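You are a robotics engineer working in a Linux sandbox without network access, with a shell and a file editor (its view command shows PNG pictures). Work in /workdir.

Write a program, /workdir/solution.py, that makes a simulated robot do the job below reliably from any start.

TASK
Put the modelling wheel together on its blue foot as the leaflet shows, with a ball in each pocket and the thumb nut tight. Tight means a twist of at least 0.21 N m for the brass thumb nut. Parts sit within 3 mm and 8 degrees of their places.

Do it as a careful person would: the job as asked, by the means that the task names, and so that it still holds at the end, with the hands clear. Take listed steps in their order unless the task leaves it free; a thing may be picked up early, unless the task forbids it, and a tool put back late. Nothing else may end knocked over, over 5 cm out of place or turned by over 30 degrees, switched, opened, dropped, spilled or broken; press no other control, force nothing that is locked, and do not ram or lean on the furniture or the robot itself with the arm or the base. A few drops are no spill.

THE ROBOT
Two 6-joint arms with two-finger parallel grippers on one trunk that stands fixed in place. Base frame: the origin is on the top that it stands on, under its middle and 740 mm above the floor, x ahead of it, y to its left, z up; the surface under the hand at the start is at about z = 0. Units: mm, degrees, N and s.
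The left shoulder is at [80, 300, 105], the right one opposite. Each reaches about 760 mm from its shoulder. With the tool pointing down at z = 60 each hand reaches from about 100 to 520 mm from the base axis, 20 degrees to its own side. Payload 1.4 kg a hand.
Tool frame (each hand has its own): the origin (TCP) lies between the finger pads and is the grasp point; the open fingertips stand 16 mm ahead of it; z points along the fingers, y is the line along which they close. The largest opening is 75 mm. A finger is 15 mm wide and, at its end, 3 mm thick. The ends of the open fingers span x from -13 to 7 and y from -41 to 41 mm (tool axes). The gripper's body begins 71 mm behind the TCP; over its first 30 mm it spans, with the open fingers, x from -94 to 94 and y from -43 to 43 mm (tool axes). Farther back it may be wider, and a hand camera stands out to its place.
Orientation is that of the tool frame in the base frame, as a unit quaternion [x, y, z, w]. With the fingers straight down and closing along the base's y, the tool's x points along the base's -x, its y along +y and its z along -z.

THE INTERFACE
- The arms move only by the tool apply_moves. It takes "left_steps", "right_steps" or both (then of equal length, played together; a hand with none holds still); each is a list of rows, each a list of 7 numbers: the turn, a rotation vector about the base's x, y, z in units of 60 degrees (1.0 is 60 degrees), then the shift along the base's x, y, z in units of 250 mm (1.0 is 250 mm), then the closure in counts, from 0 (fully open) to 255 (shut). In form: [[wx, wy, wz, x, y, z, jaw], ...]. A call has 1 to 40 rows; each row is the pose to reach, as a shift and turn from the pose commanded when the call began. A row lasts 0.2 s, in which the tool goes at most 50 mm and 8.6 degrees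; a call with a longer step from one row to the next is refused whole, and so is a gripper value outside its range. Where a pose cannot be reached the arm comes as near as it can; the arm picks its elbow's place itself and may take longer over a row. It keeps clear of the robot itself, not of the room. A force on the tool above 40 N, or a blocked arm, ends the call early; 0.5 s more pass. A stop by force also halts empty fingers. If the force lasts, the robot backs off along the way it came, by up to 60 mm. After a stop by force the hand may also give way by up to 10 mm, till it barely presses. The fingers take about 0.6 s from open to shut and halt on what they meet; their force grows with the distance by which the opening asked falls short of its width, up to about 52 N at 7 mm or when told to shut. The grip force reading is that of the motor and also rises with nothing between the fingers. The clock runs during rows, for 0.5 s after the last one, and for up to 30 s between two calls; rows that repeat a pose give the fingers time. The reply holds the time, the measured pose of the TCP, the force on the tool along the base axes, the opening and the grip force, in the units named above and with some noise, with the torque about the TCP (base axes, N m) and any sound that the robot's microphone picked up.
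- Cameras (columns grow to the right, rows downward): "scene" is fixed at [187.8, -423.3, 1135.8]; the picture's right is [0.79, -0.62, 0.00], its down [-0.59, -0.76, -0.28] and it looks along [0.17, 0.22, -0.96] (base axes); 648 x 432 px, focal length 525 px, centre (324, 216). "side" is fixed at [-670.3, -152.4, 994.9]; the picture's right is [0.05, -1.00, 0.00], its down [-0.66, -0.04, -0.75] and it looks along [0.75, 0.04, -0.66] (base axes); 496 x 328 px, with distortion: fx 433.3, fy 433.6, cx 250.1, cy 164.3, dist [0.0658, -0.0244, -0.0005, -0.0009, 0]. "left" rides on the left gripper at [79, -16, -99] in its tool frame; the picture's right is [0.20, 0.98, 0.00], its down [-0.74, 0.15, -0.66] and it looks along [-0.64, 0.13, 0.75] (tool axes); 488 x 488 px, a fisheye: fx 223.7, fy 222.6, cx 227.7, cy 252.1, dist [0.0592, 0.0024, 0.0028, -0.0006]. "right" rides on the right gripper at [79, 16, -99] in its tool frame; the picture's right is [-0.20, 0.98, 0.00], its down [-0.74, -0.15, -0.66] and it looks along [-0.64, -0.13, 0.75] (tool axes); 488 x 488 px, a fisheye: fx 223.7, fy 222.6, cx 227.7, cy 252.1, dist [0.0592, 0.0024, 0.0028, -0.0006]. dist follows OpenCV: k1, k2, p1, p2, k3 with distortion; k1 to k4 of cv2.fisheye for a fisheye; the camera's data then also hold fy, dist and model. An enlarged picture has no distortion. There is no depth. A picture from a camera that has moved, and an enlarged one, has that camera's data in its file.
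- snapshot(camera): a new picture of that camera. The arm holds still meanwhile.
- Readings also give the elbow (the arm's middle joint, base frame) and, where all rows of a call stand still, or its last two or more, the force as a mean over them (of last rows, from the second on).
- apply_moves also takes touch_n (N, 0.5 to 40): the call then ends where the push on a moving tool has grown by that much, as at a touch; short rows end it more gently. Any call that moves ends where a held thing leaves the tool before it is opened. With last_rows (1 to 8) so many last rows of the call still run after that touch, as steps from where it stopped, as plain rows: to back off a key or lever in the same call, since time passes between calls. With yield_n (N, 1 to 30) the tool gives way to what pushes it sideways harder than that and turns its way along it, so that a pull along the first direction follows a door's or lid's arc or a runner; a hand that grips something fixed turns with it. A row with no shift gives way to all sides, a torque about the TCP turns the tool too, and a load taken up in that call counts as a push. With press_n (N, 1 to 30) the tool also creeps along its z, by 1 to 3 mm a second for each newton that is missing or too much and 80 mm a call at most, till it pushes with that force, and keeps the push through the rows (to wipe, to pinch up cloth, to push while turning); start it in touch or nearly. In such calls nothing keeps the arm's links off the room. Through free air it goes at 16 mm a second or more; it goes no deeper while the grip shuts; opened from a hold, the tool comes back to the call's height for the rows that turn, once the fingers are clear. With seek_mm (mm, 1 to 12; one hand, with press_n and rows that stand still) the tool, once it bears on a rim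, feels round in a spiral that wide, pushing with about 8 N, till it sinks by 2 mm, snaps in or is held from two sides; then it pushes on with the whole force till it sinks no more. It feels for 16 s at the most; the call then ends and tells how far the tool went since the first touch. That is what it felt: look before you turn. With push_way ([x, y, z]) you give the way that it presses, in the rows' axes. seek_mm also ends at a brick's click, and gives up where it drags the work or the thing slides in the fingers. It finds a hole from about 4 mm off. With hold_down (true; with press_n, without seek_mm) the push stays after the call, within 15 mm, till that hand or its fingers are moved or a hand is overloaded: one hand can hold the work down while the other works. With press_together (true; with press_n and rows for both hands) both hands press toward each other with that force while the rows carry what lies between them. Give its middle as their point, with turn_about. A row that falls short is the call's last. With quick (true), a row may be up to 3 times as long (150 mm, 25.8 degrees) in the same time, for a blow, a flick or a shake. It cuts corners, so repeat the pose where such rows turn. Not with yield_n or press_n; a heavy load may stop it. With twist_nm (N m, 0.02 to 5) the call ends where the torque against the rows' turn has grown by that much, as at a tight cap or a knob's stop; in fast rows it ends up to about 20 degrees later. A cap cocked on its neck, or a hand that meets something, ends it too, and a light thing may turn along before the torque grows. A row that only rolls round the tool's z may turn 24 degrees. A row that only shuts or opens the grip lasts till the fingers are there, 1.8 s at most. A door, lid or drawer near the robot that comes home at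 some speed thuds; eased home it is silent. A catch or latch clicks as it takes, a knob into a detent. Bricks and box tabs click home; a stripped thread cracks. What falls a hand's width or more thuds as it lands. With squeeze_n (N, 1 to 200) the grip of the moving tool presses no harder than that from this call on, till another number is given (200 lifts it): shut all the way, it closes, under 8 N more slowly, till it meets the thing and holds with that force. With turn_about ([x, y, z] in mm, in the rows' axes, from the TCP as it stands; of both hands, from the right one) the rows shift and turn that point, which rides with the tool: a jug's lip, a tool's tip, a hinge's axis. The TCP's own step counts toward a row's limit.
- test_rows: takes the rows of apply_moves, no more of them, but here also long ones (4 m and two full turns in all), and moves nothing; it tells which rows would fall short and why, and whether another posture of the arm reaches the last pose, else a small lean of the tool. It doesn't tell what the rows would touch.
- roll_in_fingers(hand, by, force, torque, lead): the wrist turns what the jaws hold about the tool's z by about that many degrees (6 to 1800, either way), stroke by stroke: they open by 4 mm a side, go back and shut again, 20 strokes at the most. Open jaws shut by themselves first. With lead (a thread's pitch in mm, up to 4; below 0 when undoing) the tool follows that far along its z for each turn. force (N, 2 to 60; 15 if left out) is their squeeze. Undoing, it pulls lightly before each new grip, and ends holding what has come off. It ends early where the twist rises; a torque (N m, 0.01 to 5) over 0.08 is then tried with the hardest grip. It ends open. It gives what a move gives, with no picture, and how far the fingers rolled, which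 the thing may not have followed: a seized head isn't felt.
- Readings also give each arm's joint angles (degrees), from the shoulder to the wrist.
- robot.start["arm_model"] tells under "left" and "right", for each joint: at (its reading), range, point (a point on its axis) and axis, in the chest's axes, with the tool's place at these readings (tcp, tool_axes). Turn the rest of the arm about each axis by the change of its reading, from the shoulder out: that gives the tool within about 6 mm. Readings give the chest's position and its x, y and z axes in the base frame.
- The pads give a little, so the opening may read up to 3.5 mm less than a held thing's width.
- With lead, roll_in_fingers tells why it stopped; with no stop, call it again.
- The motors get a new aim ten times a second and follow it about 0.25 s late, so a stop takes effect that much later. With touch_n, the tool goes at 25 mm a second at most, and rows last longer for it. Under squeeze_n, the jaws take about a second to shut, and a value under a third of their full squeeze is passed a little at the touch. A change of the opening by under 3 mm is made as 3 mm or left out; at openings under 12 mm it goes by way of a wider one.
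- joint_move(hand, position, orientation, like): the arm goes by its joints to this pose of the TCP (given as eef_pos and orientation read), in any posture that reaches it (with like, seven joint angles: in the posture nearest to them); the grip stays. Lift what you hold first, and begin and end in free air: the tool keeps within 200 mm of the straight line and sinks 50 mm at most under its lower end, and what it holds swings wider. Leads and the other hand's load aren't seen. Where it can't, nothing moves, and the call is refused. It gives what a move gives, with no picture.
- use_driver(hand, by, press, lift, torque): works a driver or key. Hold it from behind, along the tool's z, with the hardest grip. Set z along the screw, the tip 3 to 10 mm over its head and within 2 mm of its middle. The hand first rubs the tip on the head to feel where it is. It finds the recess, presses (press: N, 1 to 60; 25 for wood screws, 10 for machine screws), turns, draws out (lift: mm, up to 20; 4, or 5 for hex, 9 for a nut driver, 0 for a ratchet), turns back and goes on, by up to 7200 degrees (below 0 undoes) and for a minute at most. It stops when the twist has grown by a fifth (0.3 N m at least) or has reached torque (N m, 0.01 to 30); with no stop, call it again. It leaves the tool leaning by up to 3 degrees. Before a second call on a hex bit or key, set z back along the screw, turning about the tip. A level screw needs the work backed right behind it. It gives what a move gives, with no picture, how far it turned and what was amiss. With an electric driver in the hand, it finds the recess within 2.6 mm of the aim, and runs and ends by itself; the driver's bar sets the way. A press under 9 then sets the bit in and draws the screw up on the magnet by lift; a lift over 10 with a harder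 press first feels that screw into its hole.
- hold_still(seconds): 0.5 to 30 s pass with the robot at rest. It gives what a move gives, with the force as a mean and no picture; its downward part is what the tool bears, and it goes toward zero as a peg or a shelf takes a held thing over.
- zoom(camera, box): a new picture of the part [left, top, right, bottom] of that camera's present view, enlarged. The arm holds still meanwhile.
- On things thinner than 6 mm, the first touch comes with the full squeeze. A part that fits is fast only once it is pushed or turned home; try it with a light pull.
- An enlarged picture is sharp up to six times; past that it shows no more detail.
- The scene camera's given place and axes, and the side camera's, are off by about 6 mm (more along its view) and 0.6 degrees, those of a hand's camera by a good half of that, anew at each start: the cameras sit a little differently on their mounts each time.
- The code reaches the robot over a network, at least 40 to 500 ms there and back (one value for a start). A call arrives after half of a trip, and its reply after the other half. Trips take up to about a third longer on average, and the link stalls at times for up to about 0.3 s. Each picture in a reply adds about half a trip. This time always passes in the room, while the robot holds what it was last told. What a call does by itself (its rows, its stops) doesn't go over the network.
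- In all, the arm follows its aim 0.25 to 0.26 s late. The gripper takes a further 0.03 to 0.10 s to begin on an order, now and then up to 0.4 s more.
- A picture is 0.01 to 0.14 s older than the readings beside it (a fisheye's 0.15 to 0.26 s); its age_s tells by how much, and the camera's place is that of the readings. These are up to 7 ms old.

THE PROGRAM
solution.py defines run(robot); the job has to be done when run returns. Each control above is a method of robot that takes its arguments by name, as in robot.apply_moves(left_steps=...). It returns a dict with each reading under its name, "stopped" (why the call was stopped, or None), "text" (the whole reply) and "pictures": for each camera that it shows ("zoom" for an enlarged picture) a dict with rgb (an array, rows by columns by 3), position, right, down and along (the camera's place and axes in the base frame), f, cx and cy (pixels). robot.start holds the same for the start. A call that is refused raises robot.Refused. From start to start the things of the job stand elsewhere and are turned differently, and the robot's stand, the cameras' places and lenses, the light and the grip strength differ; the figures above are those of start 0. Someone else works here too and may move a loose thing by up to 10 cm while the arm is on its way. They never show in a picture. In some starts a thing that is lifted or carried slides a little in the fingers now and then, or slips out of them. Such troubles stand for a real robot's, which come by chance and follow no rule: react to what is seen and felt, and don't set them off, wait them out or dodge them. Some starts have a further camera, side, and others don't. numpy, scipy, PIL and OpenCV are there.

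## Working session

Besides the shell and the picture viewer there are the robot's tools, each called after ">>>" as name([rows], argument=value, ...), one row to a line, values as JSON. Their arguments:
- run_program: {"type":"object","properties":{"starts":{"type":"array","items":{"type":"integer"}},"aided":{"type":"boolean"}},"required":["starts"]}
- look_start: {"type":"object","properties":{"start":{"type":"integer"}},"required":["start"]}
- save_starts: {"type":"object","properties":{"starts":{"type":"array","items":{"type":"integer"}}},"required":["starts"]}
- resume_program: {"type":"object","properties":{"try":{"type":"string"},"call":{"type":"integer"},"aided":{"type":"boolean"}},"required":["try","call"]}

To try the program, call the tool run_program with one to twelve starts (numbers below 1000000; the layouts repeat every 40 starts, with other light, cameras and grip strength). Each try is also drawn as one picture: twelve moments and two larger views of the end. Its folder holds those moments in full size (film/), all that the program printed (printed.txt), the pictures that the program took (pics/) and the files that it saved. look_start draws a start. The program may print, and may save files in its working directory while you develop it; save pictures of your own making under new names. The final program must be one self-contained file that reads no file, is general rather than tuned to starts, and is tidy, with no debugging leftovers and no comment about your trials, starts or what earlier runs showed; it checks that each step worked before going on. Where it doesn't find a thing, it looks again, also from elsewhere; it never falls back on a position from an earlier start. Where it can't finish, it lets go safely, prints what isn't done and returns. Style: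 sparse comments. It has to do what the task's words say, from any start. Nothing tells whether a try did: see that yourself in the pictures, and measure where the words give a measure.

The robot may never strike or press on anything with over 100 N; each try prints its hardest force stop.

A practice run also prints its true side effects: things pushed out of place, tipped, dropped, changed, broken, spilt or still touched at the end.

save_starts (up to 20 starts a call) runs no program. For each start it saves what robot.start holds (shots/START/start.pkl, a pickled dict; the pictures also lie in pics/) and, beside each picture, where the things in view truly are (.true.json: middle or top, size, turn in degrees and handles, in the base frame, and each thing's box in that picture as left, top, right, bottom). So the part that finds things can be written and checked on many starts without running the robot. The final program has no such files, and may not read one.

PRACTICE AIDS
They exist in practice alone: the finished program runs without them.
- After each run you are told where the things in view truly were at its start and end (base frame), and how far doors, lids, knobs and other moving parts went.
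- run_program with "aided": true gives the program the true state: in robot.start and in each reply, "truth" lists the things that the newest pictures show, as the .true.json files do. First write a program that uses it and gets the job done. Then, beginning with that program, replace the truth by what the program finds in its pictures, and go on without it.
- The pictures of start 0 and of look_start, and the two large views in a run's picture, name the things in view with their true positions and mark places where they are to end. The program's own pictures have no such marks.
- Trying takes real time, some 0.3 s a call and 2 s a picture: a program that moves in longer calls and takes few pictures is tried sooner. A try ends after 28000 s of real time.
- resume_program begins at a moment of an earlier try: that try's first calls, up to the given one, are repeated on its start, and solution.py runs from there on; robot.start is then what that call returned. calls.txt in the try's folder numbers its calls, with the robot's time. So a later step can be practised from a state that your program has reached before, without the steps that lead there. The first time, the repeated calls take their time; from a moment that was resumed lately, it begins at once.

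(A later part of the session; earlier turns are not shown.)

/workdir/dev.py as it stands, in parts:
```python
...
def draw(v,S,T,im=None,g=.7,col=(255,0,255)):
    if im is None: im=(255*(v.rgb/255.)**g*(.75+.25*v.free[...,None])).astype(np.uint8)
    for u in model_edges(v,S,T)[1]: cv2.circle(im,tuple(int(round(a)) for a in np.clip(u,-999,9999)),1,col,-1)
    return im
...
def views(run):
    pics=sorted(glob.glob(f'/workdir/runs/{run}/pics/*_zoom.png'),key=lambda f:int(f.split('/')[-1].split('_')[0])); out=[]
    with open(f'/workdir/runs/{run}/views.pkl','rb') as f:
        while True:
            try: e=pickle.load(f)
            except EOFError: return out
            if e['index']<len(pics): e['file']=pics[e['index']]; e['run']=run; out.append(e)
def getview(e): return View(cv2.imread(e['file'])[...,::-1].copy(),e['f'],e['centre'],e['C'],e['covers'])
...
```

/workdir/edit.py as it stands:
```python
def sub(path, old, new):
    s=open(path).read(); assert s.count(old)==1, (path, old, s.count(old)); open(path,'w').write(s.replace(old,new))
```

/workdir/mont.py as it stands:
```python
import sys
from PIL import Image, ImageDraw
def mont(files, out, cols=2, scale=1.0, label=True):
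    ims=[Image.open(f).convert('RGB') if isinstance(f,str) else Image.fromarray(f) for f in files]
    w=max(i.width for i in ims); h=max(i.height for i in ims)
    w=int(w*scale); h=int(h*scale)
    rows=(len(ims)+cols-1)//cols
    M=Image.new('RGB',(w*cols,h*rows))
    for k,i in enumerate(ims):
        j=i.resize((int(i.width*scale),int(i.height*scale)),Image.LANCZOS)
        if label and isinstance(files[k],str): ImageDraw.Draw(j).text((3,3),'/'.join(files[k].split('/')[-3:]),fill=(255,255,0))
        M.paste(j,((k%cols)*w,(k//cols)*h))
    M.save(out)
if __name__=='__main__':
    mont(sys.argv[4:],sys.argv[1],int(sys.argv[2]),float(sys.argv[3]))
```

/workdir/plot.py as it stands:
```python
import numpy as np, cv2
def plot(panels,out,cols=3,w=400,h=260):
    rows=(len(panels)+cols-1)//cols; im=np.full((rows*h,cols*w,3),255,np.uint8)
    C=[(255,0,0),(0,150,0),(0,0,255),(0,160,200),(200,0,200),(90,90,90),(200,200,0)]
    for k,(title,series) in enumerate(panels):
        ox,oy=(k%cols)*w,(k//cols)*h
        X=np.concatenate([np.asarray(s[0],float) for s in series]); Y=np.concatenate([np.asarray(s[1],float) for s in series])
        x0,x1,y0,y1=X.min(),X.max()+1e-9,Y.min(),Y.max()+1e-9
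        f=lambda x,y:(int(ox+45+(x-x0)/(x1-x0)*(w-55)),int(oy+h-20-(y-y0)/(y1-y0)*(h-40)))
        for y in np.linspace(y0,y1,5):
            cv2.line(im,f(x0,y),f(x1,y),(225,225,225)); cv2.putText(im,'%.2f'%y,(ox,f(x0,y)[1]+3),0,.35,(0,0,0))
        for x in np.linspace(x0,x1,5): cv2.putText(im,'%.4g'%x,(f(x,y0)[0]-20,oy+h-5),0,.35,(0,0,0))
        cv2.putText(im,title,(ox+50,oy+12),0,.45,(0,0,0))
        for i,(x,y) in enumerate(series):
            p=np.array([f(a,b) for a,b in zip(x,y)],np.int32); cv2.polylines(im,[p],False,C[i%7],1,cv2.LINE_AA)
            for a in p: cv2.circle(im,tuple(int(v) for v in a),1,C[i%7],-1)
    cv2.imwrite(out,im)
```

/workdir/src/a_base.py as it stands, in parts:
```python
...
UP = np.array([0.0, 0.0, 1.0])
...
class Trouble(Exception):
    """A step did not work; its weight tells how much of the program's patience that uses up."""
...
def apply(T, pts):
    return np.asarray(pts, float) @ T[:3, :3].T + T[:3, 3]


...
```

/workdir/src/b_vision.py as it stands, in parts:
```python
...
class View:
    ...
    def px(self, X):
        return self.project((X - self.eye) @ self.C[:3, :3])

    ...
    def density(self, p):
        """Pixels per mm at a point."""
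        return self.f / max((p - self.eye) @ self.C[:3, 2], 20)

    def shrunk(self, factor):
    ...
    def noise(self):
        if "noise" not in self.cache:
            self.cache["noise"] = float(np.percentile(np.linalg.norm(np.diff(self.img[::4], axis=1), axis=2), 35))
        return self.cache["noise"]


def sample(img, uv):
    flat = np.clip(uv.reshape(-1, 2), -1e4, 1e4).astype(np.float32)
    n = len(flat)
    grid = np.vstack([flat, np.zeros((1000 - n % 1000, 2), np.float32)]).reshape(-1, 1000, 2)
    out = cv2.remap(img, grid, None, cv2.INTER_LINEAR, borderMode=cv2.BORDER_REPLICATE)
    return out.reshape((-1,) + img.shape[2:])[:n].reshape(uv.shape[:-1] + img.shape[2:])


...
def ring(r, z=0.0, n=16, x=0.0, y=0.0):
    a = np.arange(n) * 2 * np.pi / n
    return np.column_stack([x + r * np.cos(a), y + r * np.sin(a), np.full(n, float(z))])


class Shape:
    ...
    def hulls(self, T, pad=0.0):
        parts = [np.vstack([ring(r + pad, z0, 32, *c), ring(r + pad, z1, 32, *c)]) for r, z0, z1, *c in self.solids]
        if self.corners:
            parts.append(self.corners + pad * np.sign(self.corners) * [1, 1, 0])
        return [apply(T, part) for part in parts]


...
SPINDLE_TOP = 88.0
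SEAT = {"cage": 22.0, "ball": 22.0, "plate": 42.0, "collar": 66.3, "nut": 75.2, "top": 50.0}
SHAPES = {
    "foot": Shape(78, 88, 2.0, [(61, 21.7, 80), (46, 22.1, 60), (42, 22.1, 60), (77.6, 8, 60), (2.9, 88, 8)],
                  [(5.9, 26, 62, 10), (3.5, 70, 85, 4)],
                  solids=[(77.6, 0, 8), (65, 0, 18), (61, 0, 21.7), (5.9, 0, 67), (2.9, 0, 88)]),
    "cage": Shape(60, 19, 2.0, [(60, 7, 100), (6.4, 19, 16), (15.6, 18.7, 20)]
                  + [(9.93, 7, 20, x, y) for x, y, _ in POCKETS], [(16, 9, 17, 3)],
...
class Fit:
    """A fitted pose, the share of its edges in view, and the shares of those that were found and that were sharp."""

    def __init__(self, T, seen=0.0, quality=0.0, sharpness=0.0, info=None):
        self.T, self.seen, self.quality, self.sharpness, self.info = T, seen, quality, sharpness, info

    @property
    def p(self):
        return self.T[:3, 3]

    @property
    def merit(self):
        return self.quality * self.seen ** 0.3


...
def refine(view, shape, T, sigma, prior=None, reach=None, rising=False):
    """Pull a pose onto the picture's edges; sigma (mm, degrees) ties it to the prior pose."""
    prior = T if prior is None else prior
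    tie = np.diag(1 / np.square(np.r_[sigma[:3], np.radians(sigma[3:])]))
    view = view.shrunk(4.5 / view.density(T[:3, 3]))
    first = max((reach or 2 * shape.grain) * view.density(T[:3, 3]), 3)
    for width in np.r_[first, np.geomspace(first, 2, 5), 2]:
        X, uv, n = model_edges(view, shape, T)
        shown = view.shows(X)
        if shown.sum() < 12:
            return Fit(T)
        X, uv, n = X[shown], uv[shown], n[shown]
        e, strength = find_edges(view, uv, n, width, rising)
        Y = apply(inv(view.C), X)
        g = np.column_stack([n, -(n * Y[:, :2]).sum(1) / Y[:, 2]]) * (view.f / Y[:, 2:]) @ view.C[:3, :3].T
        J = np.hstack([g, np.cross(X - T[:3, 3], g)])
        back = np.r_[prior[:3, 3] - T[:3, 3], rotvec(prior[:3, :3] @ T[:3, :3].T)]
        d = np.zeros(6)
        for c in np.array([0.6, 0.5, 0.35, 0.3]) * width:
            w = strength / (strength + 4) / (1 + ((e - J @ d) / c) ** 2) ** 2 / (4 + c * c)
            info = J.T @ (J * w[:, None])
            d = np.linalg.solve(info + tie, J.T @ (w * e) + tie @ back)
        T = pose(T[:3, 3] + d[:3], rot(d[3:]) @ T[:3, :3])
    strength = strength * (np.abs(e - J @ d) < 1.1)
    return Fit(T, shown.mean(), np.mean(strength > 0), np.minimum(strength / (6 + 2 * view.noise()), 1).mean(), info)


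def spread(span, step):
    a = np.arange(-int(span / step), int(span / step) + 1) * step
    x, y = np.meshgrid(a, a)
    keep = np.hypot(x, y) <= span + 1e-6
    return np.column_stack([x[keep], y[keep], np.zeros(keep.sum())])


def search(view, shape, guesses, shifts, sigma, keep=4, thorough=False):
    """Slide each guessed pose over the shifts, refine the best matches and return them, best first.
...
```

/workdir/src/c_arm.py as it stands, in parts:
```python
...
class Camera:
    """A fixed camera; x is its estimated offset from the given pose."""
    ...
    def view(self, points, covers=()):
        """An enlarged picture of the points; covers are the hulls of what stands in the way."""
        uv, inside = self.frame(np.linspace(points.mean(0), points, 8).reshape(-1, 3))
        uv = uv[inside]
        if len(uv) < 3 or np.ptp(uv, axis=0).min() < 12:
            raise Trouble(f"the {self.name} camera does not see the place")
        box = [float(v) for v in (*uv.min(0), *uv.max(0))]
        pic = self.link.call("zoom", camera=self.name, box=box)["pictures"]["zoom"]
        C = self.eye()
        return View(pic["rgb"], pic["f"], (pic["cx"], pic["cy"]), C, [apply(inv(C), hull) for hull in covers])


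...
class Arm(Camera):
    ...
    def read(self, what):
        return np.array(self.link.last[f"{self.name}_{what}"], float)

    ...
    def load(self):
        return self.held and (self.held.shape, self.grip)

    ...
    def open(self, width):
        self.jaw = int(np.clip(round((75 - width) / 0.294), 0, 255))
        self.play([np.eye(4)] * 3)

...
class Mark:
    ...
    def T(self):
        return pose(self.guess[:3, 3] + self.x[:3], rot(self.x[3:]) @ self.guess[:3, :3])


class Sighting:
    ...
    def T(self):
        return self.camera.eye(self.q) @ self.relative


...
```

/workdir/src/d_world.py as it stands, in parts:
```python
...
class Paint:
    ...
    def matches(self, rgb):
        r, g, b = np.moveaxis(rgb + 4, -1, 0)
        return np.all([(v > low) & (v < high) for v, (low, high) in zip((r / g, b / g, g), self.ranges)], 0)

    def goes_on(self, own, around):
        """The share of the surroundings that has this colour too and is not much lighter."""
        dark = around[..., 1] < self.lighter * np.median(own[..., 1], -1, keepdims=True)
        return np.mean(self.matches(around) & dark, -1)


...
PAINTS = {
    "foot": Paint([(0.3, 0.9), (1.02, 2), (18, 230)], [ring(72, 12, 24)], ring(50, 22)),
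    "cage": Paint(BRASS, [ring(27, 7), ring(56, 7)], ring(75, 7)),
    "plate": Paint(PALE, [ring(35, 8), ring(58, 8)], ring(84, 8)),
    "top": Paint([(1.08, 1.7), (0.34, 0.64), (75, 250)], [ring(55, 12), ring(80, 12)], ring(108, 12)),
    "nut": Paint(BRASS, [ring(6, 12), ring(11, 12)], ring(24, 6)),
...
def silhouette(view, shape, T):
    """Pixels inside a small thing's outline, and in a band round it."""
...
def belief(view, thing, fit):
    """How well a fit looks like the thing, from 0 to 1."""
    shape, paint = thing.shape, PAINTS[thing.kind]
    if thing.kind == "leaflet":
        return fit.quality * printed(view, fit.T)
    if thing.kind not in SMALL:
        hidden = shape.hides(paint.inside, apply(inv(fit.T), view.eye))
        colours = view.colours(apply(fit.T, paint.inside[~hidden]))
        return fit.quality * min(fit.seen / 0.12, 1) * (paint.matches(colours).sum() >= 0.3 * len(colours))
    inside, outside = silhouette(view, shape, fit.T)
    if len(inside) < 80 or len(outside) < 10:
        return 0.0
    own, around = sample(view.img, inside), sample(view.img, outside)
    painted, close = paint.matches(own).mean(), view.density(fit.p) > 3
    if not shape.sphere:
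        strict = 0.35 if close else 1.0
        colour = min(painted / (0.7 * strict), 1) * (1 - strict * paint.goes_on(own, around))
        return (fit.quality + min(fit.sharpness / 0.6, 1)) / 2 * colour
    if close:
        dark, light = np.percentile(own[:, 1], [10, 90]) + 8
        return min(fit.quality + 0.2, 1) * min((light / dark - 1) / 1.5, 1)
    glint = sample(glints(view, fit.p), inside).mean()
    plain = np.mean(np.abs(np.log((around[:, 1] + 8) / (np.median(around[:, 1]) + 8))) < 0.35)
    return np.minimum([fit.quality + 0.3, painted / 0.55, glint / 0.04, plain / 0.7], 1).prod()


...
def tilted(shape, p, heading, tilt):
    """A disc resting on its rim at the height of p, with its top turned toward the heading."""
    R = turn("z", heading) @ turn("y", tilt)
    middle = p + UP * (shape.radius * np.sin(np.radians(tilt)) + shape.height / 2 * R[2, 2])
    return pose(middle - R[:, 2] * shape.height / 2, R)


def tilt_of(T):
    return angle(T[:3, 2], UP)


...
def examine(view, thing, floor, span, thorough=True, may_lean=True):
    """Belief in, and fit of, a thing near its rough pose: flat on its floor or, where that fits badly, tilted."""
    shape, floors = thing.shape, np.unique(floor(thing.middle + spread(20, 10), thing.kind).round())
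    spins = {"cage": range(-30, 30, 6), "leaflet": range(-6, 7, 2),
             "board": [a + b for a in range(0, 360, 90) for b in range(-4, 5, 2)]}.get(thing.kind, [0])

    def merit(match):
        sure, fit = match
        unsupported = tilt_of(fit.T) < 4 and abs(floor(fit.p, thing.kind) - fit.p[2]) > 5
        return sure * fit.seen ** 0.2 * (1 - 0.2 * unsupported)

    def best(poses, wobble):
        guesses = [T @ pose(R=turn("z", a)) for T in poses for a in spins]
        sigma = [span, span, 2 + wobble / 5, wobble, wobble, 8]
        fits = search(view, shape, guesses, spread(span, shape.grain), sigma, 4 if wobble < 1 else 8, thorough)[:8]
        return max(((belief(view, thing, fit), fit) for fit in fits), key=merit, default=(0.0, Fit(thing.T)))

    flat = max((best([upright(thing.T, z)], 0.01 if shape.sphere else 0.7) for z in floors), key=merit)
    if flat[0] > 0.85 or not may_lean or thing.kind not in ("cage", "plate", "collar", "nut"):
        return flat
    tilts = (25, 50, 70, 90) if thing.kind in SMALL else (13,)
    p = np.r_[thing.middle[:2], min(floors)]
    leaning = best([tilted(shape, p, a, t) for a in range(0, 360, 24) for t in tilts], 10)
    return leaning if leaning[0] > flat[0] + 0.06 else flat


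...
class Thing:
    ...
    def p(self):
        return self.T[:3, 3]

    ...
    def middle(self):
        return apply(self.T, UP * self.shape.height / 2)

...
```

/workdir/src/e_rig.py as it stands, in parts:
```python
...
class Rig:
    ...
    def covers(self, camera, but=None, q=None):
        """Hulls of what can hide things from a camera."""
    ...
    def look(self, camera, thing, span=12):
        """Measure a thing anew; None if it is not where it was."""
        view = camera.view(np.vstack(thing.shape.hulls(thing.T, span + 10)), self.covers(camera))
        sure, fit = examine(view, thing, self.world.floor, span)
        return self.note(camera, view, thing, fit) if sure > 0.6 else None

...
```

```bash
cd /workdir && cat > exp/q1.py <<'E'
exec(open('/workdir/dev.py').read())
es=[e for e in views('029_start80') if e['what']=='examine' and e['kind']=='collar']
for e in es[:2]:
    v=getview(e); th=Thing('collar',e['T']); fl=lambda P,k:np.zeros(np.shape(P)[:-1])
    print(e['call'],e['cam'],v.density(th.p),'noise',v.noise(),v.shrunk(4.5/v.density(th.p)).noise(),e['floors'])
    sh=th.shape; p=np.r_[th.middle[:2],0]
    fits=search(v,sh,[tilted(sh,p,a,t) for a in range(0,360,24) for t in (25,50,70,90)],spread(16,sh.grain),[16,16,4,10,10,8],8,True)
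    ims=[]
    for f in fits[:8]:
        print(round(f.quality,2),round(f.sharpness,2),round(belief(v,th,f),2),round(tilt_of(f.T)),f.p); ims.append(cv2.resize(draw(v,sh,f.T,g=.45),(330,330)))
    cv2.imwrite(f'tmp/a{e["call"]}.png',np.hstack(ims[:4])[...,::-1])
cv2.imwrite('tmp/m.png',np.vstack([cv2.imread(f'tmp/a{e["call"]}.png') for e in es[:2]]))
E
python exp/q1.py
```

```text
191 right 5.4183702849042765 noise 0.9637590646743774 0.761765718460083 [ 0. 14.]
0.66 0.55 0.78 88 [200.02 203.29  10.63]
0.66 0.55 0.78 88 [200.03 203.38  10.56]
0.64 0.54 0.77 88 [200.01 203.3   10.6 ]
0.62 0.52 0.75 92 [206.44 196.39  11.34]
0.6 0.47 0.69 90 [198.6  194.61  16.65]
0.54 0.46 0.66 92 [205.91 190.34  15.63]
0.54 0.45 0.65 88 [199.52 200.04  12.75]
0.52 0.37 0.57 87 [200.81 198.74  14.37]
208 left 5.808357675106033 noise 0.7150477170944214 0.5841556191444397 [ 0. 14.]
0.41 0.29 0.44 18 [195.84 201.34   6.45]
0.39 0.29 0.43 18 [195.81 201.34   6.47]
0.39 0.24 0.38 21 [194.08 202.94   6.69]
0.39 0.24 0.38 21 [194.1  202.93   6.65]
0.38 0.16 0.31 24 [196.8  204.34   6.11]
0.37 0.27 0.4 25 [196.49 200.68   5.96]
0.36 0.25 0.38 24 [195.72 201.04   6.32]
0.34 0.22 0.34 21 [196.72 202.28   6.43]
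```

View /workdir/tmp/m.png

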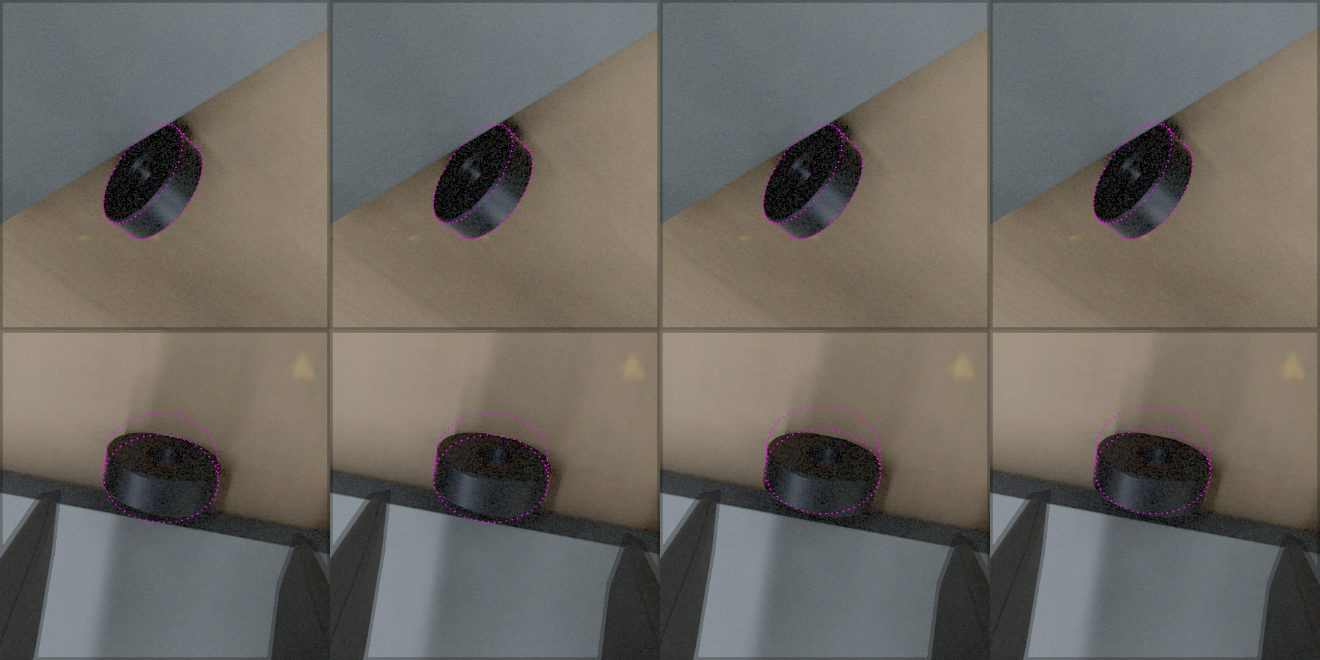

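```bash
cd /workdir && python - <<'E'
import json,glob
for s,n in ((0,'collar'),(3,'nut'),(7,'nut')):
    for f in glob.glob(f'shots/{s}/**/*scene*.true.json',recursive=True)[:1]:
        d=json.load(open(f)); d=d if isinstance(d,list) else d.get('things',d)
        for t in d:
            if n in t['name']: print(s,t)
E
grep -n "note.*collar\|PLAN collar\|grip collar" runs/029_start40/log.txt | cut -c1-200
```

```text
0 {'name': 'steel collar', 'centre': [199.0, 195.0, 13.0], 'size': [28.0, 28.0, 9.0], 'yaw': -134.0, 'tilt': 90, 'foot_top_z': [-5.0, 31.0], 'box': [155, 143, 163, 155]}
3 {'name': 'brass thumb nut', 'centre': [260.0, 185.0, 14.0], 'size': [31.0, 31.0, 12.0], 'yaw': 41.0, 'tilt': 90, 'foot_top_z': [-6.0, 35.0], 'box': [431, 357, 445, 372]}
7 {'name': 'brass thumb nut', 'centre': [239.0, 240.0, 14.0], 'size': [31.0, 31.0, 12.0], 'yaw': 96.0, 'tilt': 90, 'foot_top_z': [-6.0, 35.0], 'box': [166, 202, 182, 212]}
19:[17] note scene collar q 0.6 seen 1.0 shift [0. 0. 0.] tilt 28.45 mark [203.9 175.8   5.7] local [ 0. -0.  0.] 28.45
244:[200] PLAN collar [203.5 184.1  10. ] right 2.51 (0, 32) 44 [ 79.3  44.  -22.8 -41.2   4.6 -53.7] cpu 3.69
247:[203] note right collar q 0.78 seen 1.0 shift [-5.5 -4.   2.4] tilt 90.58 mark [198.  180.1  12.4] local [-0. -0.  0.] 90.58
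248:[203] PLAN collar [198.  180.1  12.4] right 17.51 (0, 96) 37 [ 80.2  48.  -29.1 -34.1   3.6 -61.6] cpu 8.94
251:[206] note right collar q 0.81 seen 1.0 shift [-1.5  0.8  0.1] tilt 90.36 mark [196.5 181.   12.4] local [-0. -0.  0.] 90.36
253:[208] note right collar q 0.83 seen 1.0 shift [-0.6 -0.5  0.3] tilt 90.66 mark [196.  180.5  12.7] local [-0. -0.  0.] 90.66
257:[212] grip collar q 1.0 seen 0.58 d [ 0.4 -0.2 -0.7] [-0.   0.7 -0. ]
264:[218] PLAN collar [100. -40.   0.] right 0.08 (0, 8) 44 [ 80.5   7.3  30.8 -45.3   0.3   1.2] cpu 2.48
268:[221] note right collar q 0.89 seen 1.0 shift [-3.4 -4.4 -0.3] tilt 0.04 mark [ 96.5 -44.5  -0. ] local [ 0.   0.  -0.2] 0.01
270:[223] note right collar q 0.9 seen 1.0 shift [-0.9  0.1 -0.3] tilt 0.08 mark [ 96.  -44.4  -0. ] local [-0.4  0.  -0.2] 0.02
275:[228] grip collar q 1.0 seen 0.58 d [-1.  -0.3  0.9] [ 0.4 -0.9 -0.1]
278:[231] grip collar q 1.0 seen 0.58 d [ 0.1  0.  -0.1] [-0.  0.  0.]
282:[235] grip collar q 0.98 seen 0.58 d [ 0.1  0.  -0.1] [-0.1  0.2  0. ]
```

```bash
cd /workdir
cat > ed1.py <<'E'
from edit import sub
sub('src/d_world.py','''    leaning = best([tilted(shape, p, a, t) for a in range(0, 360, 24) for t in tilts], 10)
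''','''    leaning = max((best([tilted(shape, p, a, tilt) for a in range(0, 360, 24)], 10) for tilt in tilts), key=merit)
''')
sub('src/d_world.py','''spread(span, shape.grain), sigma, 4 if wobble < 1 else 8, thorough)[:8]''','''spread(span, shape.grain), sigma, 4 if wobble < 1 else 6, thorough)[:8]''')
E
python ed1.py; cat > exp/q1.py <<'E'
exec(open('/workdir/dev.py').read())
es=[e for r in ('029_start80','029_start40','026_start40') for e in views(r) if e['what']=='examine' and e['kind']=='collar' and e['T'][1,3]>150]
ims=[]
for e in es:
    v=getview(e); th=Thing('collar',e['T']); fl=lambda P,k:np.zeros(np.shape(P)[:-1]); t=time.time()
    s,f=examine(v,th,fl,e['span'])
    print(e['run'],e['call'],e['cam'],round(e['sure'],2),'->',round(s,2),round(f.quality,2),round(f.sharpness,2),round(tilt_of(f.T)),apply(f.T,UP*4.5),round(time.time()-t,1)); ims.append(cv2.resize(draw(v,th.shape,f.T,g=.45),(260,260)))
ims+=[ims[0]*0]*(-len(ims)%5)
cv2.imwrite('tmp/m.png',np.vstack([np.hstack(ims[i:i+5]) for i in range(0,len(ims),5)])[...,::-1])
E
python exp/q1.py
```

```text
029_start80 191 right 0.78 -> 0.78 0.66 0.55 88 [203.25 200.24  10.68] 1.6
029_start80 208 left 0.44 -> 0.81 0.72 0.56 92 [196.64 200.89  13.26] 1.6
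029_start40 203 right 0.89 -> 0.9 0.81 0.69 91 [194.78 183.29  12.23] 1.5
029_start40 206 right 0.9 -> 0.89 0.78 0.68 90 [193.25 184.09  12.34] 1.6
029_start40 208 right 0.91 -> 0.91 0.83 0.77 89 [192.69 183.53  12.64] 0.9
026_start40 195 right 0.92 -> 0.92 0.84 0.74 90 [196.89 189.01  12.79] 1.2
026_start40 210 left 0.25 -> 0.59 0.65 0.6 68 [190.69 185.46  14.83] 1.5
026_start40 228 right 0.86 -> 0.86 0.72 0.64 91 [193.37 193.8   11.74] 1.4
026_start40 231 right 0.81 -> 0.84 0.73 0.57 90 [196.11 193.04  13.  ] 1.4
026_start40 233 right 0.85 -> 0.85 0.7 0.62 93 [192.07 194.04  12.71] 1.4
026_start40 235 right 0.84 -> 0.87 0.74 0.65 90 [192.42 194.3   12.83] 1.4
026_start40 237 right 0.9 -> 0.88 0.77 0.73 90 [194.79 193.55  11.64] 1.3
```

View /workdir/tmp/m.png

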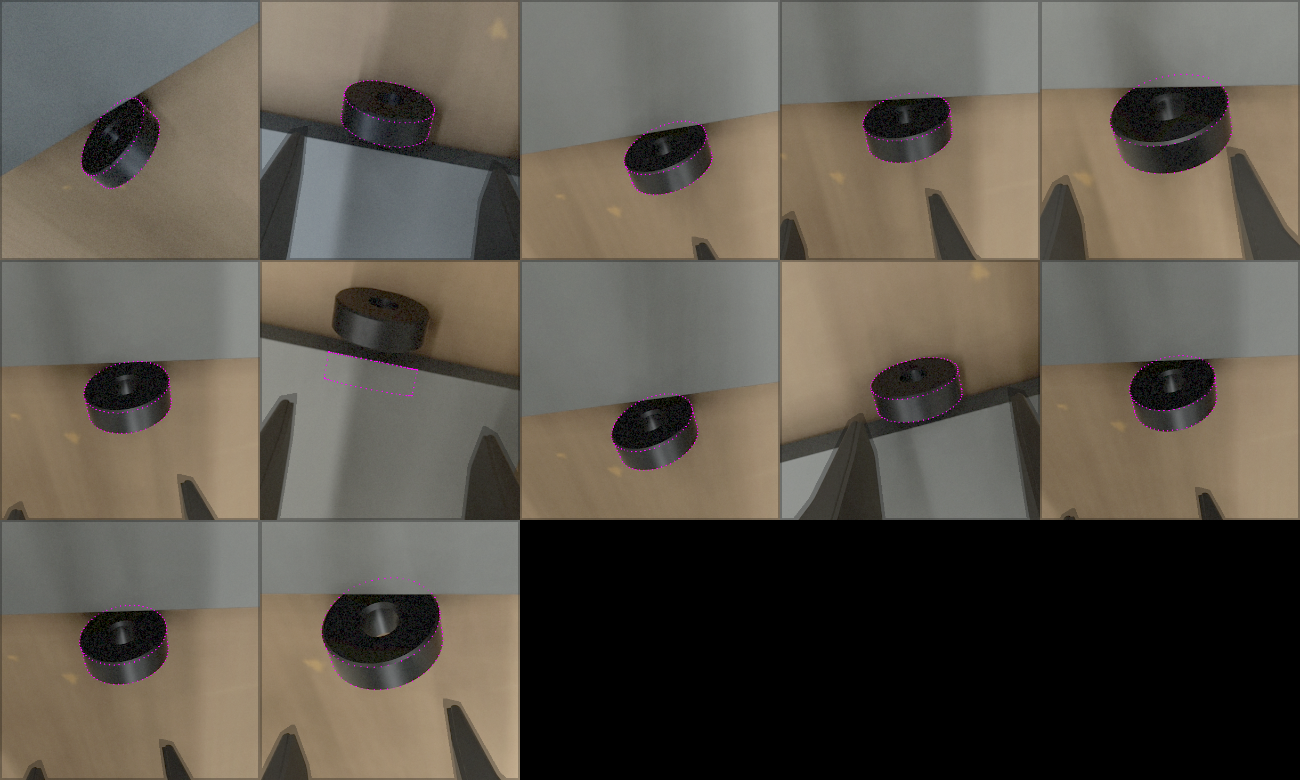

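```bash
cd /workdir && cat > exp/q2.py <<'E'
exec(open('/workdir/dev.py').read())
import os
from multiprocessing import Pool
cv2.setNumThreads(1)
runs=[r for r in sorted(os.listdir('runs')) if r[:3] in ('018','023','026','028','029') and os.path.exists(f'runs/{r}/views.pkl')]
allv=[e for r in runs for e in views(r)]
jobs=[]
for e in allv:
    if e['kind'] in ('collar','nut') and e['what']=='examine': jobs.append((e,e['kind'],not(e['run']=='029_start80' and e['call']>210)))
sp=[e for e in allv if e['kind'] in ('collar','nut') and e['what']=='spindle' and e['cam']!='scene']
jobs+=[(e,e['kind'],True) for i,e in enumerate(sp) if e['kind']=='collar' or i%6==0]
balls=[e for e in allv if e['kind']=='ball' and e['what']=='examine' and len(e['floors'])>1]
jobs+=[(e,k,False) for e in balls[::3] for k in ('collar','nut')]
def work(j):
    e,kind,pos=j; v=getview(e); th=Thing(kind,e['T'])
    if e['what']=='spindle':
        travel=SPINDLE_TOP-SEAT[kind]; shifts=np.vstack([spread(4,th.shape.grain)+UP*h for h in np.arange(0,travel+2,2)])
        f=search(v,th.shape,[th.T],shifts,[2,2,4,2,2,8],8,True)[0]; s=belief(v,th,f)
    else:
        fs=e['floors']; fl=lambda P,k:(np.resize(fs,len(P)) if np.ndim(P)>1 else min(fs,key=lambda z:abs(z-P[2])))
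        s,f=examine(v,th,fl,e['span'])
    return dict(e=e,kind=kind,pos=pos,s=s,T=f.T,q=f.quality,sh=f.sharpness,seen=f.seen)
if __name__=='__main__':
    print(len(jobs))
    with Pool(2) as p: out=p.map(work,jobs,4)
    pickle.dump(out,open('tmp/q2.pkl','wb'))
E
OMP_NUM_THREADS=1 OPENBLAS_NUM_THREADS=1 timeout 570 python exp/q2.py
```

```text
583
```

```bash
cd /workdir && cat > exp/q3.py <<'E'
exec(open('/workdir/dev.py').read())
out=pickle.load(open('tmp/q2.pkl','rb'))
def feats(v,kind,T):
    shape=SHAPES[kind]; middle=apply(T,UP*shape.height/2); rim=shape.hulls(T)[0]
    centre,rays=v.px(middle),ring(1,0,32)[:,:2]
    sides=ConvexHull(v.px(rim)-centre).equations
    edge=rays/np.max(rays@sides[:,:2].T/-sides[:,2],axis=1,keepdims=True)
    ins,outs=silhouette(v,shape,T)
    if len(ins)<80 or len(outs)<10: return None
    own,around=sample(v.img,ins),sample(v.img,outs); P=PAINTS[kind]
    d=np.abs(np.log((around+10)/(np.median(own,0)+10))).max(1)
    return P.matches(own).mean(),P.goes_on(own,around),np.mean(d>.25),np.mean(d>.35),np.mean(d>.5),v.density(T[:3,3])
for o in out:
    o['f']=feats(getview(o['e']),o['kind'],o['T'])
pickle.dump(out,open('tmp/q3.pkl','wb'))
for kind in ('collar','nut'):
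  for what in ('examine','spindle'):
    for pos in (True,False):
      for close in (1,0):
        a=np.array([[o['s'],o['q'],o['sh'],*o['f'][:5]] for o in out if o['f'] and o['kind']==kind and o['pos']==pos and o['e']['what']==what and (o['f'][5]>3)==close and (pos or o['s']>.45)])
        if len(a): print(kind,what,pos,'close' if close else 'far',len(a)); print(np.percentile(a,[0,5,50] if pos else [50,95,100],axis=0))
E
python exp/q3.py
```

```text
collar examine True close 161
[[0.16 0.2  0.18 0.45 0.   0.03 0.02 0.  ]
 [0.84 0.7  0.6  0.86 0.   1.   0.97 0.88]
 [0.96 0.91 0.83 0.93 0.   1.   1.   1.  ]]
collar examine False close 20
[[0.78 0.69 0.61 0.39 0.12 0.86 0.52 0.42]
 [0.88 0.81 0.68 1.   0.57 0.94 0.92 0.91]
 [0.9  0.82 0.7  1.   0.72 0.95 0.92 0.91]]
collar spindle True close 37
[[0.96 0.91 0.9  0.78 0.   1.   1.   1.  ]
 [0.96 0.92 0.91 0.79 0.   1.   1.   1.  ]
 [0.98 0.96 0.95 0.91 0.   1.   1.   1.  ]]
nut examine True close 217
[[0.3  0.24 0.23 0.21 0.   0.81 0.76 0.6 ]
 [0.88 0.82 0.63 0.51 0.   1.   1.   0.9 ]
 [0.96 0.92 0.86 0.92 0.   1.   1.   1.  ]]
nut spindle True close 82
[[0.69 0.81 0.76 0.18 0.   1.   0.98 0.9 ]
 [0.92 0.86 0.82 0.3  0.   1.   1.   0.96]
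 [0.95 0.9  0.89 0.86 0.   1.   1.   1.  ]]
```

```bash
cd /workdir && cat > exp/q4.py <<'E'
exec(open('/workdir/dev.py').read())
out=pickle.load(open('tmp/q3.pkl','rb'))
sel=[o for o in out if o['f'] and ((o['pos'] and o['s']<.8) or (not o['pos'] and o['s']>.45))]
ims=[]
for i,o in enumerate(sel):
    v=getview(o['e']); im=cv2.resize(draw(v,SHAPES[o['kind']],o['T'],g=.55),(190,190)); cv2.putText(im,f"{i} {o['pos']:d} {o['s']:.2f}",(2,14),0,.5,(0,255,0),1); ims.append(im)
    ins,outs=silhouette(v,SHAPES[o['kind']],o['T']); own,around=sample(v.img,ins),sample(v.img,outs)
    print(i,o['e']['run'],o['e']['call'],o['kind'],np.array([o['q'],o['sh'],*o['f'][:5]]),round(tilt_of(o['T'])),'lighter',round(np.mean(around[:,1]+10>1.3*(np.median(own[:,1])+10)),2),np.median(own,0).round())
ims+=[ims[0]*0]*(-len(ims)%7)
cv2.imwrite('tmp/m.png',np.vstack([np.hstack(ims[i:i+7]) for i in range(0,len(ims),7)])[...,::-1])
E
python exp/q4.py
```

```text
0 018_start3 254 nut [0.5  0.43 0.64 0.   1.   1.   0.97] 51 lighter 0.73 [34. 12.  1.]
1 018_start7 276 nut [0.24 0.23 0.61 0.06 0.94 0.94 0.89] 98 lighter 0.48 [35. 16.  1.]
2 018_start7 406 nut [0.42 0.4  0.73 0.   1.   1.   0.95] 104 lighter 0.55 [34. 14.  1.]
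3 018_start7 590 nut [0.69 0.64 0.21 0.14 0.81 0.76 0.72] 67 lighter 0.76 [10.  5.  1.]
4 018_start7 704 nut [0.29 0.27 0.9  0.   1.   1.   0.98] 27 lighter 0.5 [38. 16.  1.]
5 023_start6 280 collar [0.59 0.58 0.98 0.   1.   1.   1.  ] 0 lighter 1.0 [4. 3. 3.]
6 026_start16 199 collar [0.6  0.59 0.48 0.   1.   1.   1.  ] 1 lighter 1.0 [3. 3. 1.]
7 026_start3 261 nut [0.38 0.29 0.8  0.   1.   1.   0.97] 68 lighter 0.72 [37. 14.  1.]
8 026_start40 210 collar [0.65 0.6  1.   0.83 0.59 0.56 0.5 ] 68 lighter 0.17 [36. 35. 31.]
9 026_start46 241 collar [0.6  0.59 0.57 0.   1.   1.   1.  ] 0 lighter 1.0 [3. 2. 2.]
10 026_start57 205 collar [0.2  0.18 0.95 1.   0.03 0.02 0.  ] 90 lighter 0.0 [35. 39. 40.]
11 029_start80 191 collar [0.66 0.55 0.98 0.   1.   1.   1.  ] 88 lighter 1.0 [3. 3. 3.]
12 029_start80 221 collar [0.69 0.61 1.   0.72 0.42 0.41 0.41] 72 lighter 0.0 [47. 54. 58.]
13 029_start80 223 collar [0.69 0.62 0.2  0.25 0.48 0.39 0.2 ] 64 lighter 0.19 [50. 41. 31.]
14 029_start80 225 collar [0.73 0.61 0.25 0.56 0.47 0.41 0.  ] 70 lighter 0.0 [50. 43. 32.]
15 029_start80 227 collar [0.68 0.61 0.24 0.34 0.47 0.42 0.31] 70 lighter 0.03 [51. 42. 31.]
16 029_start80 229 collar [0.68 0.61 0.22 0.53 0.52 0.45 0.03] 66 lighter 0.0 [53. 45. 33.]
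17 029_start80 239 collar [0.66 0.57 0.42 0.03 0.89 0.5  0.42] 89 lighter 0.83 [58. 47. 36.]
18 029_start80 242 collar [0.67 0.6  0.36 0.27 0.44 0.42 0.28] 72 lighter 0.0 [52. 44. 33.]
19 029_start80 244 collar [0.68 0.61 0.2  0.14 0.52 0.45 0.38] 71 lighter 0.11 [47. 39. 29.]
20 029_start80 246 collar [0.71 0.61 0.35 0.06 0.62 0.53 0.42] 68 lighter 0.34 [38. 32. 24.]
21 029_start80 256 collar [0.72 0.6  0.48 0.05 0.88 0.47 0.42] 89 lighter 0.77 [59. 48. 37.]
22 026_start54 296 nut [0.89 0.82 0.18 0.   1.   1.   1.  ] 0 lighter 1.0 [9. 4. 1.]
23 018_start15 107 collar [0.82 0.68 1.   0.11 0.86 0.8  0.73] 45 lighter 0.73 [5. 6. 5.]
24 018_start15 130 collar [0.47 0.38 0.47 0.36 0.86 0.68 0.29] 47 lighter 0.38 [31. 24. 16.]
25 018_start16 413 collar [0.63 0.61 0.16 0.12 0.66 0.48 0.19] 69 lighter 0.19 [27. 17.  8.]
26 018_start17 111 collar [0.66 0.62 0.36 0.   0.95 0.91 0.88] 75 lighter 0.89 [26. 20. 15.]
27 023_start18 119 collar [0.81 0.66 0.96 0.02 0.89 0.88 0.83] 45 lighter 0.81 [4. 3. 3.]
28 023_start4 94 collar [0.77 0.7  0.97 0.09 0.89 0.84 0.81] 45 lighter 0.81 [6. 5. 5.]
29 026_start16 99 collar [0.71 0.64 0.61 0.   0.89 0.84 0.81] 52 lighter 0.81 [8. 6. 4.]
30 026_start19 94 collar [0.69 0.62 0.28 0.   0.92 0.92 0.91] 73 lighter 0.92 [10.  7.  4.]
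31 026_start54 110 collar [0.77 0.68 0.85 0.03 0.94 0.92 0.91] 48 lighter 0.91 [7. 7. 6.]
32 029_start95 148 collar [0.49 0.35 0.45 0.44 0.94 0.66 0.47] 45 lighter 0.11 [72. 64. 53.]
```

View /workdir/tmp/m.png

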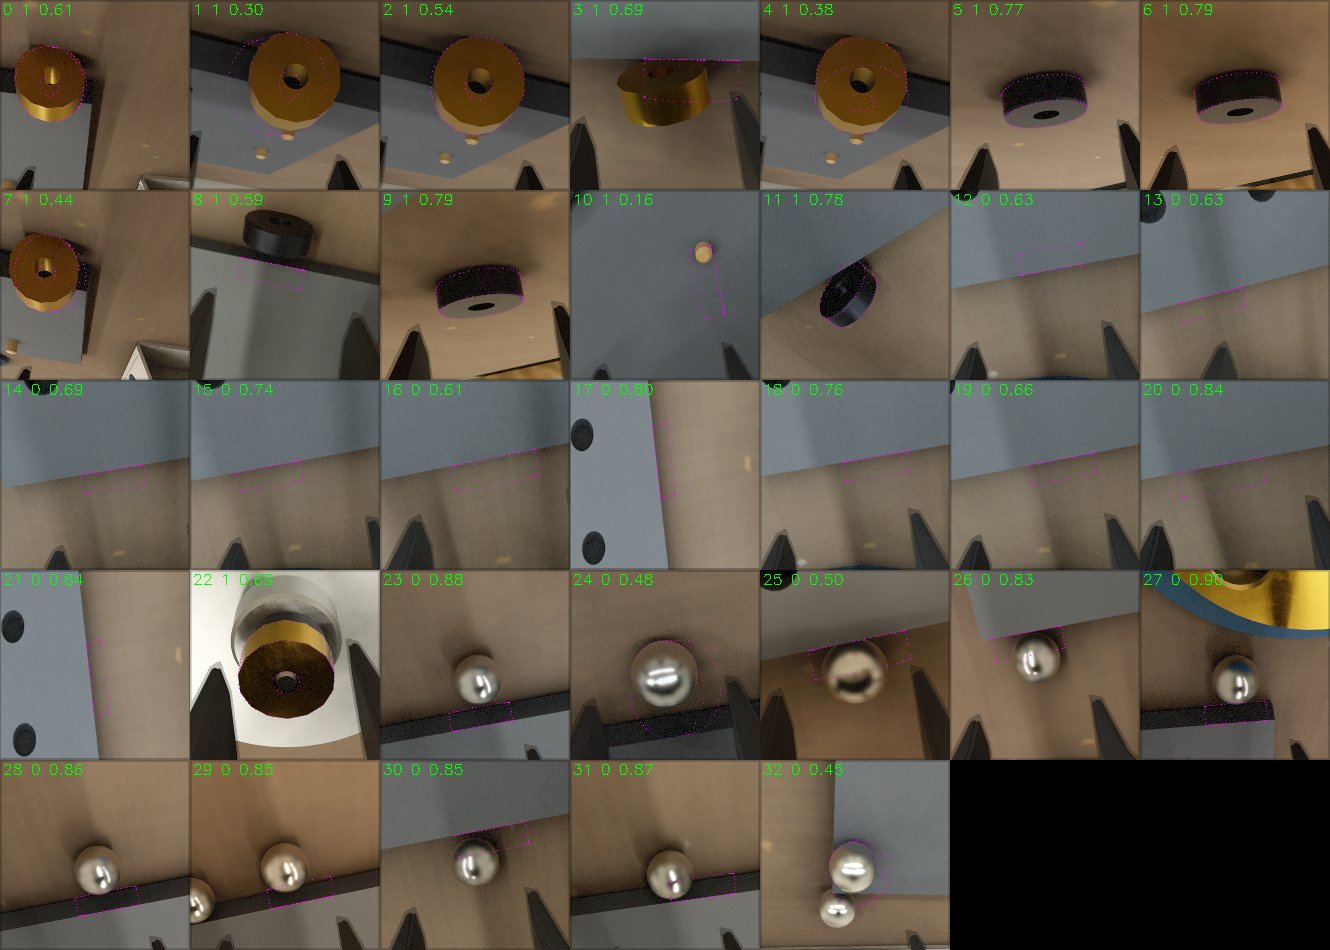

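```bash
cd /workdir && cat > ed1.py <<'E'
from edit import sub
sub('src/b_vision.py','''    return Fit(T, shown.mean(), np.mean(strength > 0), np.minimum(strength / (6 + 2 * view.noise()), 1).mean(), info)
''','''    facing = (n @ ring(1)[:8, :2].T) ** 2 + 1e-6
    sharp = np.minimum(strength / (6 + 2 * view.noise()), 1) @ facing / facing.sum(0)
    return Fit(T, shown.mean(), np.mean(strength > 0), sharp.min(), info)
''')
sub('src/b_vision.py','''    """A fitted pose, the share of its edges in view, and the shares of those that were found and that were sharp."""
''','''    """A fitted pose, the share of its edges in view, the share of those that were found,
    and the share that were sharp in the direction where fewest were."""
''')
sub('src/d_world.py','''    p = np.r_[thing.middle[:2], min(floors)]
    leaning = max((best([tilted(shape, p, a, tilt) for a in range(0, 360, 24)], 10) for tilt in tilts), key=merit)
''','''    stands = [(np.r_[thing.middle[:2], min(floors) + z], a) for z in (-5, -1, 3) for a in range(0, 360, 15)]
    leaning = max((best([tilted(shape, *stand, tilt) for stand in stands], 10) for tilt in tilts), key=merit)
''')
sub('src/d_world.py','min(fit.sharpness / 0.6, 1)','min(fit.sharpness / 0.5, 1)')
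sub('src/c_arm.py','''        if len(uv) < 3 or np.ptp(uv, axis=0).min() < 12:
            raise Trouble(f"the {self.name} camera does not see the place")
        box = [float(v) for v in (*uv.min(0), *uv.max(0))]
''','''        if len(uv) < 3:
            raise Trouble(f"the {self.name} camera does not see the place")
        middle = np.clip(uv.mean(0), 8, np.array(self.lens["rgb"].shape[1::-1]) - 8)
        uv = np.vstack([uv, middle - 7, middle + 7])
        box = [float(v) for v in (*uv.min(0), *uv.max(0))]
''')
sub('src/e_rig.py','''        view = camera.view(np.vstack(thing.shape.hulls(thing.T, span + 10)), self.covers(camera))
        sure, fit = examine(view, thing, self.world.floor, span)''','''        around = np.vstack(thing.shape.hulls(thing.T))[:, None] + ring(span + 10, 0, 8)
        view = camera.view(np.vstack(around), self.covers(camera))
        sure, fit = examine(view, thing, self.world.floor, span)''')
E
python ed1.py; cp tmp/q3.pkl tmp/q3_old.pkl; OMP_NUM_THREADS=1 OPENBLAS_NUM_THREADS=1 timeout 560 python exp/q2.py && python exp/q3.py >/dev/null && python exp/q4.py | cut -c1-90
```

```text
583
0 018_start3 254 nut [0.36 0.2  0.43 0.17 0.83 0.81 0.8 ] 71 lighter 0.77 [33. 11.  2.]
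1 018_start7 590 nut [0.76 0.48 0.16 0.   0.97 0.97 0.94] 90 lighter 0.97 [11.  5.  1.]
2 023_start6 280 collar [0.59 0.51 0.98 0.   1.   1.   1.  ] 0 lighter 1.0 [4. 3. 3.]
3 026_start3 261 nut [0.38 0.14 0.51 0.25 0.8  0.8  0.78] 53 lighter 0.72 [34. 13.  2.]
4 026_start40 210 collar [0.65 0.25 1.   0.86 0.53 0.5  0.41] 68 lighter 0.11 [37. 37. 32.
5 026_start40 233 collar [0.69 0.44 0.99 0.   1.   1.   1.  ] 86 lighter 1.0 [1. 2. 2.]
6 026_start40 235 collar [0.68 0.43 0.99 0.   1.   1.   1.  ] 90 lighter 1.0 [2. 2. 2.]
7 026_start46 241 collar [0.6  0.54 0.57 0.   1.   1.   1.  ] 0 lighter 1.0 [3. 2. 2.]
8 026_start57 205 collar [0.18 0.12 0.92 1.   0.   0.   0.  ] 69 lighter 0.0 [40. 44. 45.]
9 029_start80 221 collar [0.73 0.28 1.   0.69 0.5  0.38 0.34] 72 lighter 0.05 [46. 54. 57.
10 029_start80 229 collar [0.71 0.25 0.24 0.45 0.53 0.42 0.05] 66 lighter 0.0 [54. 45. 34.
11 029_start80 239 collar [0.74 0.19 0.52 0.05 0.88 0.47 0.44] 89 lighter 0.81 [59. 48. 36
12 029_start80 244 collar [0.71 0.21 0.24 0.12 0.53 0.5  0.36] 71 lighter 0.11 [46. 39. 29
13 029_start80 246 collar [0.73 0.28 0.25 0.53 0.55 0.48 0.05] 68 lighter 0.08 [42. 35. 26
14 029_start80 256 collar [0.7  0.21 0.55 0.03 0.89 0.52 0.44] 89 lighter 0.81 [59. 48. 36
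15 026_start54 296 nut [0.89 0.77 0.18 0.   1.   1.   1.  ] 0 lighter 1.0 [9. 4. 1.]
16 018_start15 107 collar [0.81 0.2  0.99 0.14 0.84 0.8  0.69] 45 lighter 0.66 [6. 7. 6.]
17 018_start15 130 collar [0.43 0.29 0.32 0.25 0.44 0.39 0.36] 86 lighter 0.02 [42. 31. 20
18 023_start18 119 collar [0.78 0.1  0.93 0.09 0.81 0.75 0.69] 45 lighter 0.69 [4. 4. 3.]
19 023_start4 94 collar [0.77 0.19 0.97 0.09 0.89 0.83 0.81] 45 lighter 0.81 [6. 5. 5.]
20 023_start7 180 collar [0.54 0.31 0.76 0.58 0.7  0.16 0.  ] 30 lighter 0.0 [42. 38. 36.]
21 023_start7 207 collar [0.62 0.33 0.78 0.77 0.33 0.2  0.  ] 25 lighter 0.0 [38. 40. 39.]
22 026_start16 99 collar [0.68 0.22 0.35 0.08 0.89 0.88 0.84] 52 lighter 0.84 [12.  8.  5.
23 026_start19 94 collar [0.67 0.23 0.25 0.   0.95 0.94 0.91] 73 lighter 0.95 [10.  7.  4.
24 026_start54 110 collar [0.76 0.24 0.82 0.03 0.94 0.92 0.91] 48 lighter 0.92 [7. 6. 5.]
25 029_start95 148 collar [0.52 0.35 0.48 0.59 0.92 0.64 0.45] 89 lighter 0.03 [73. 64. 52
```

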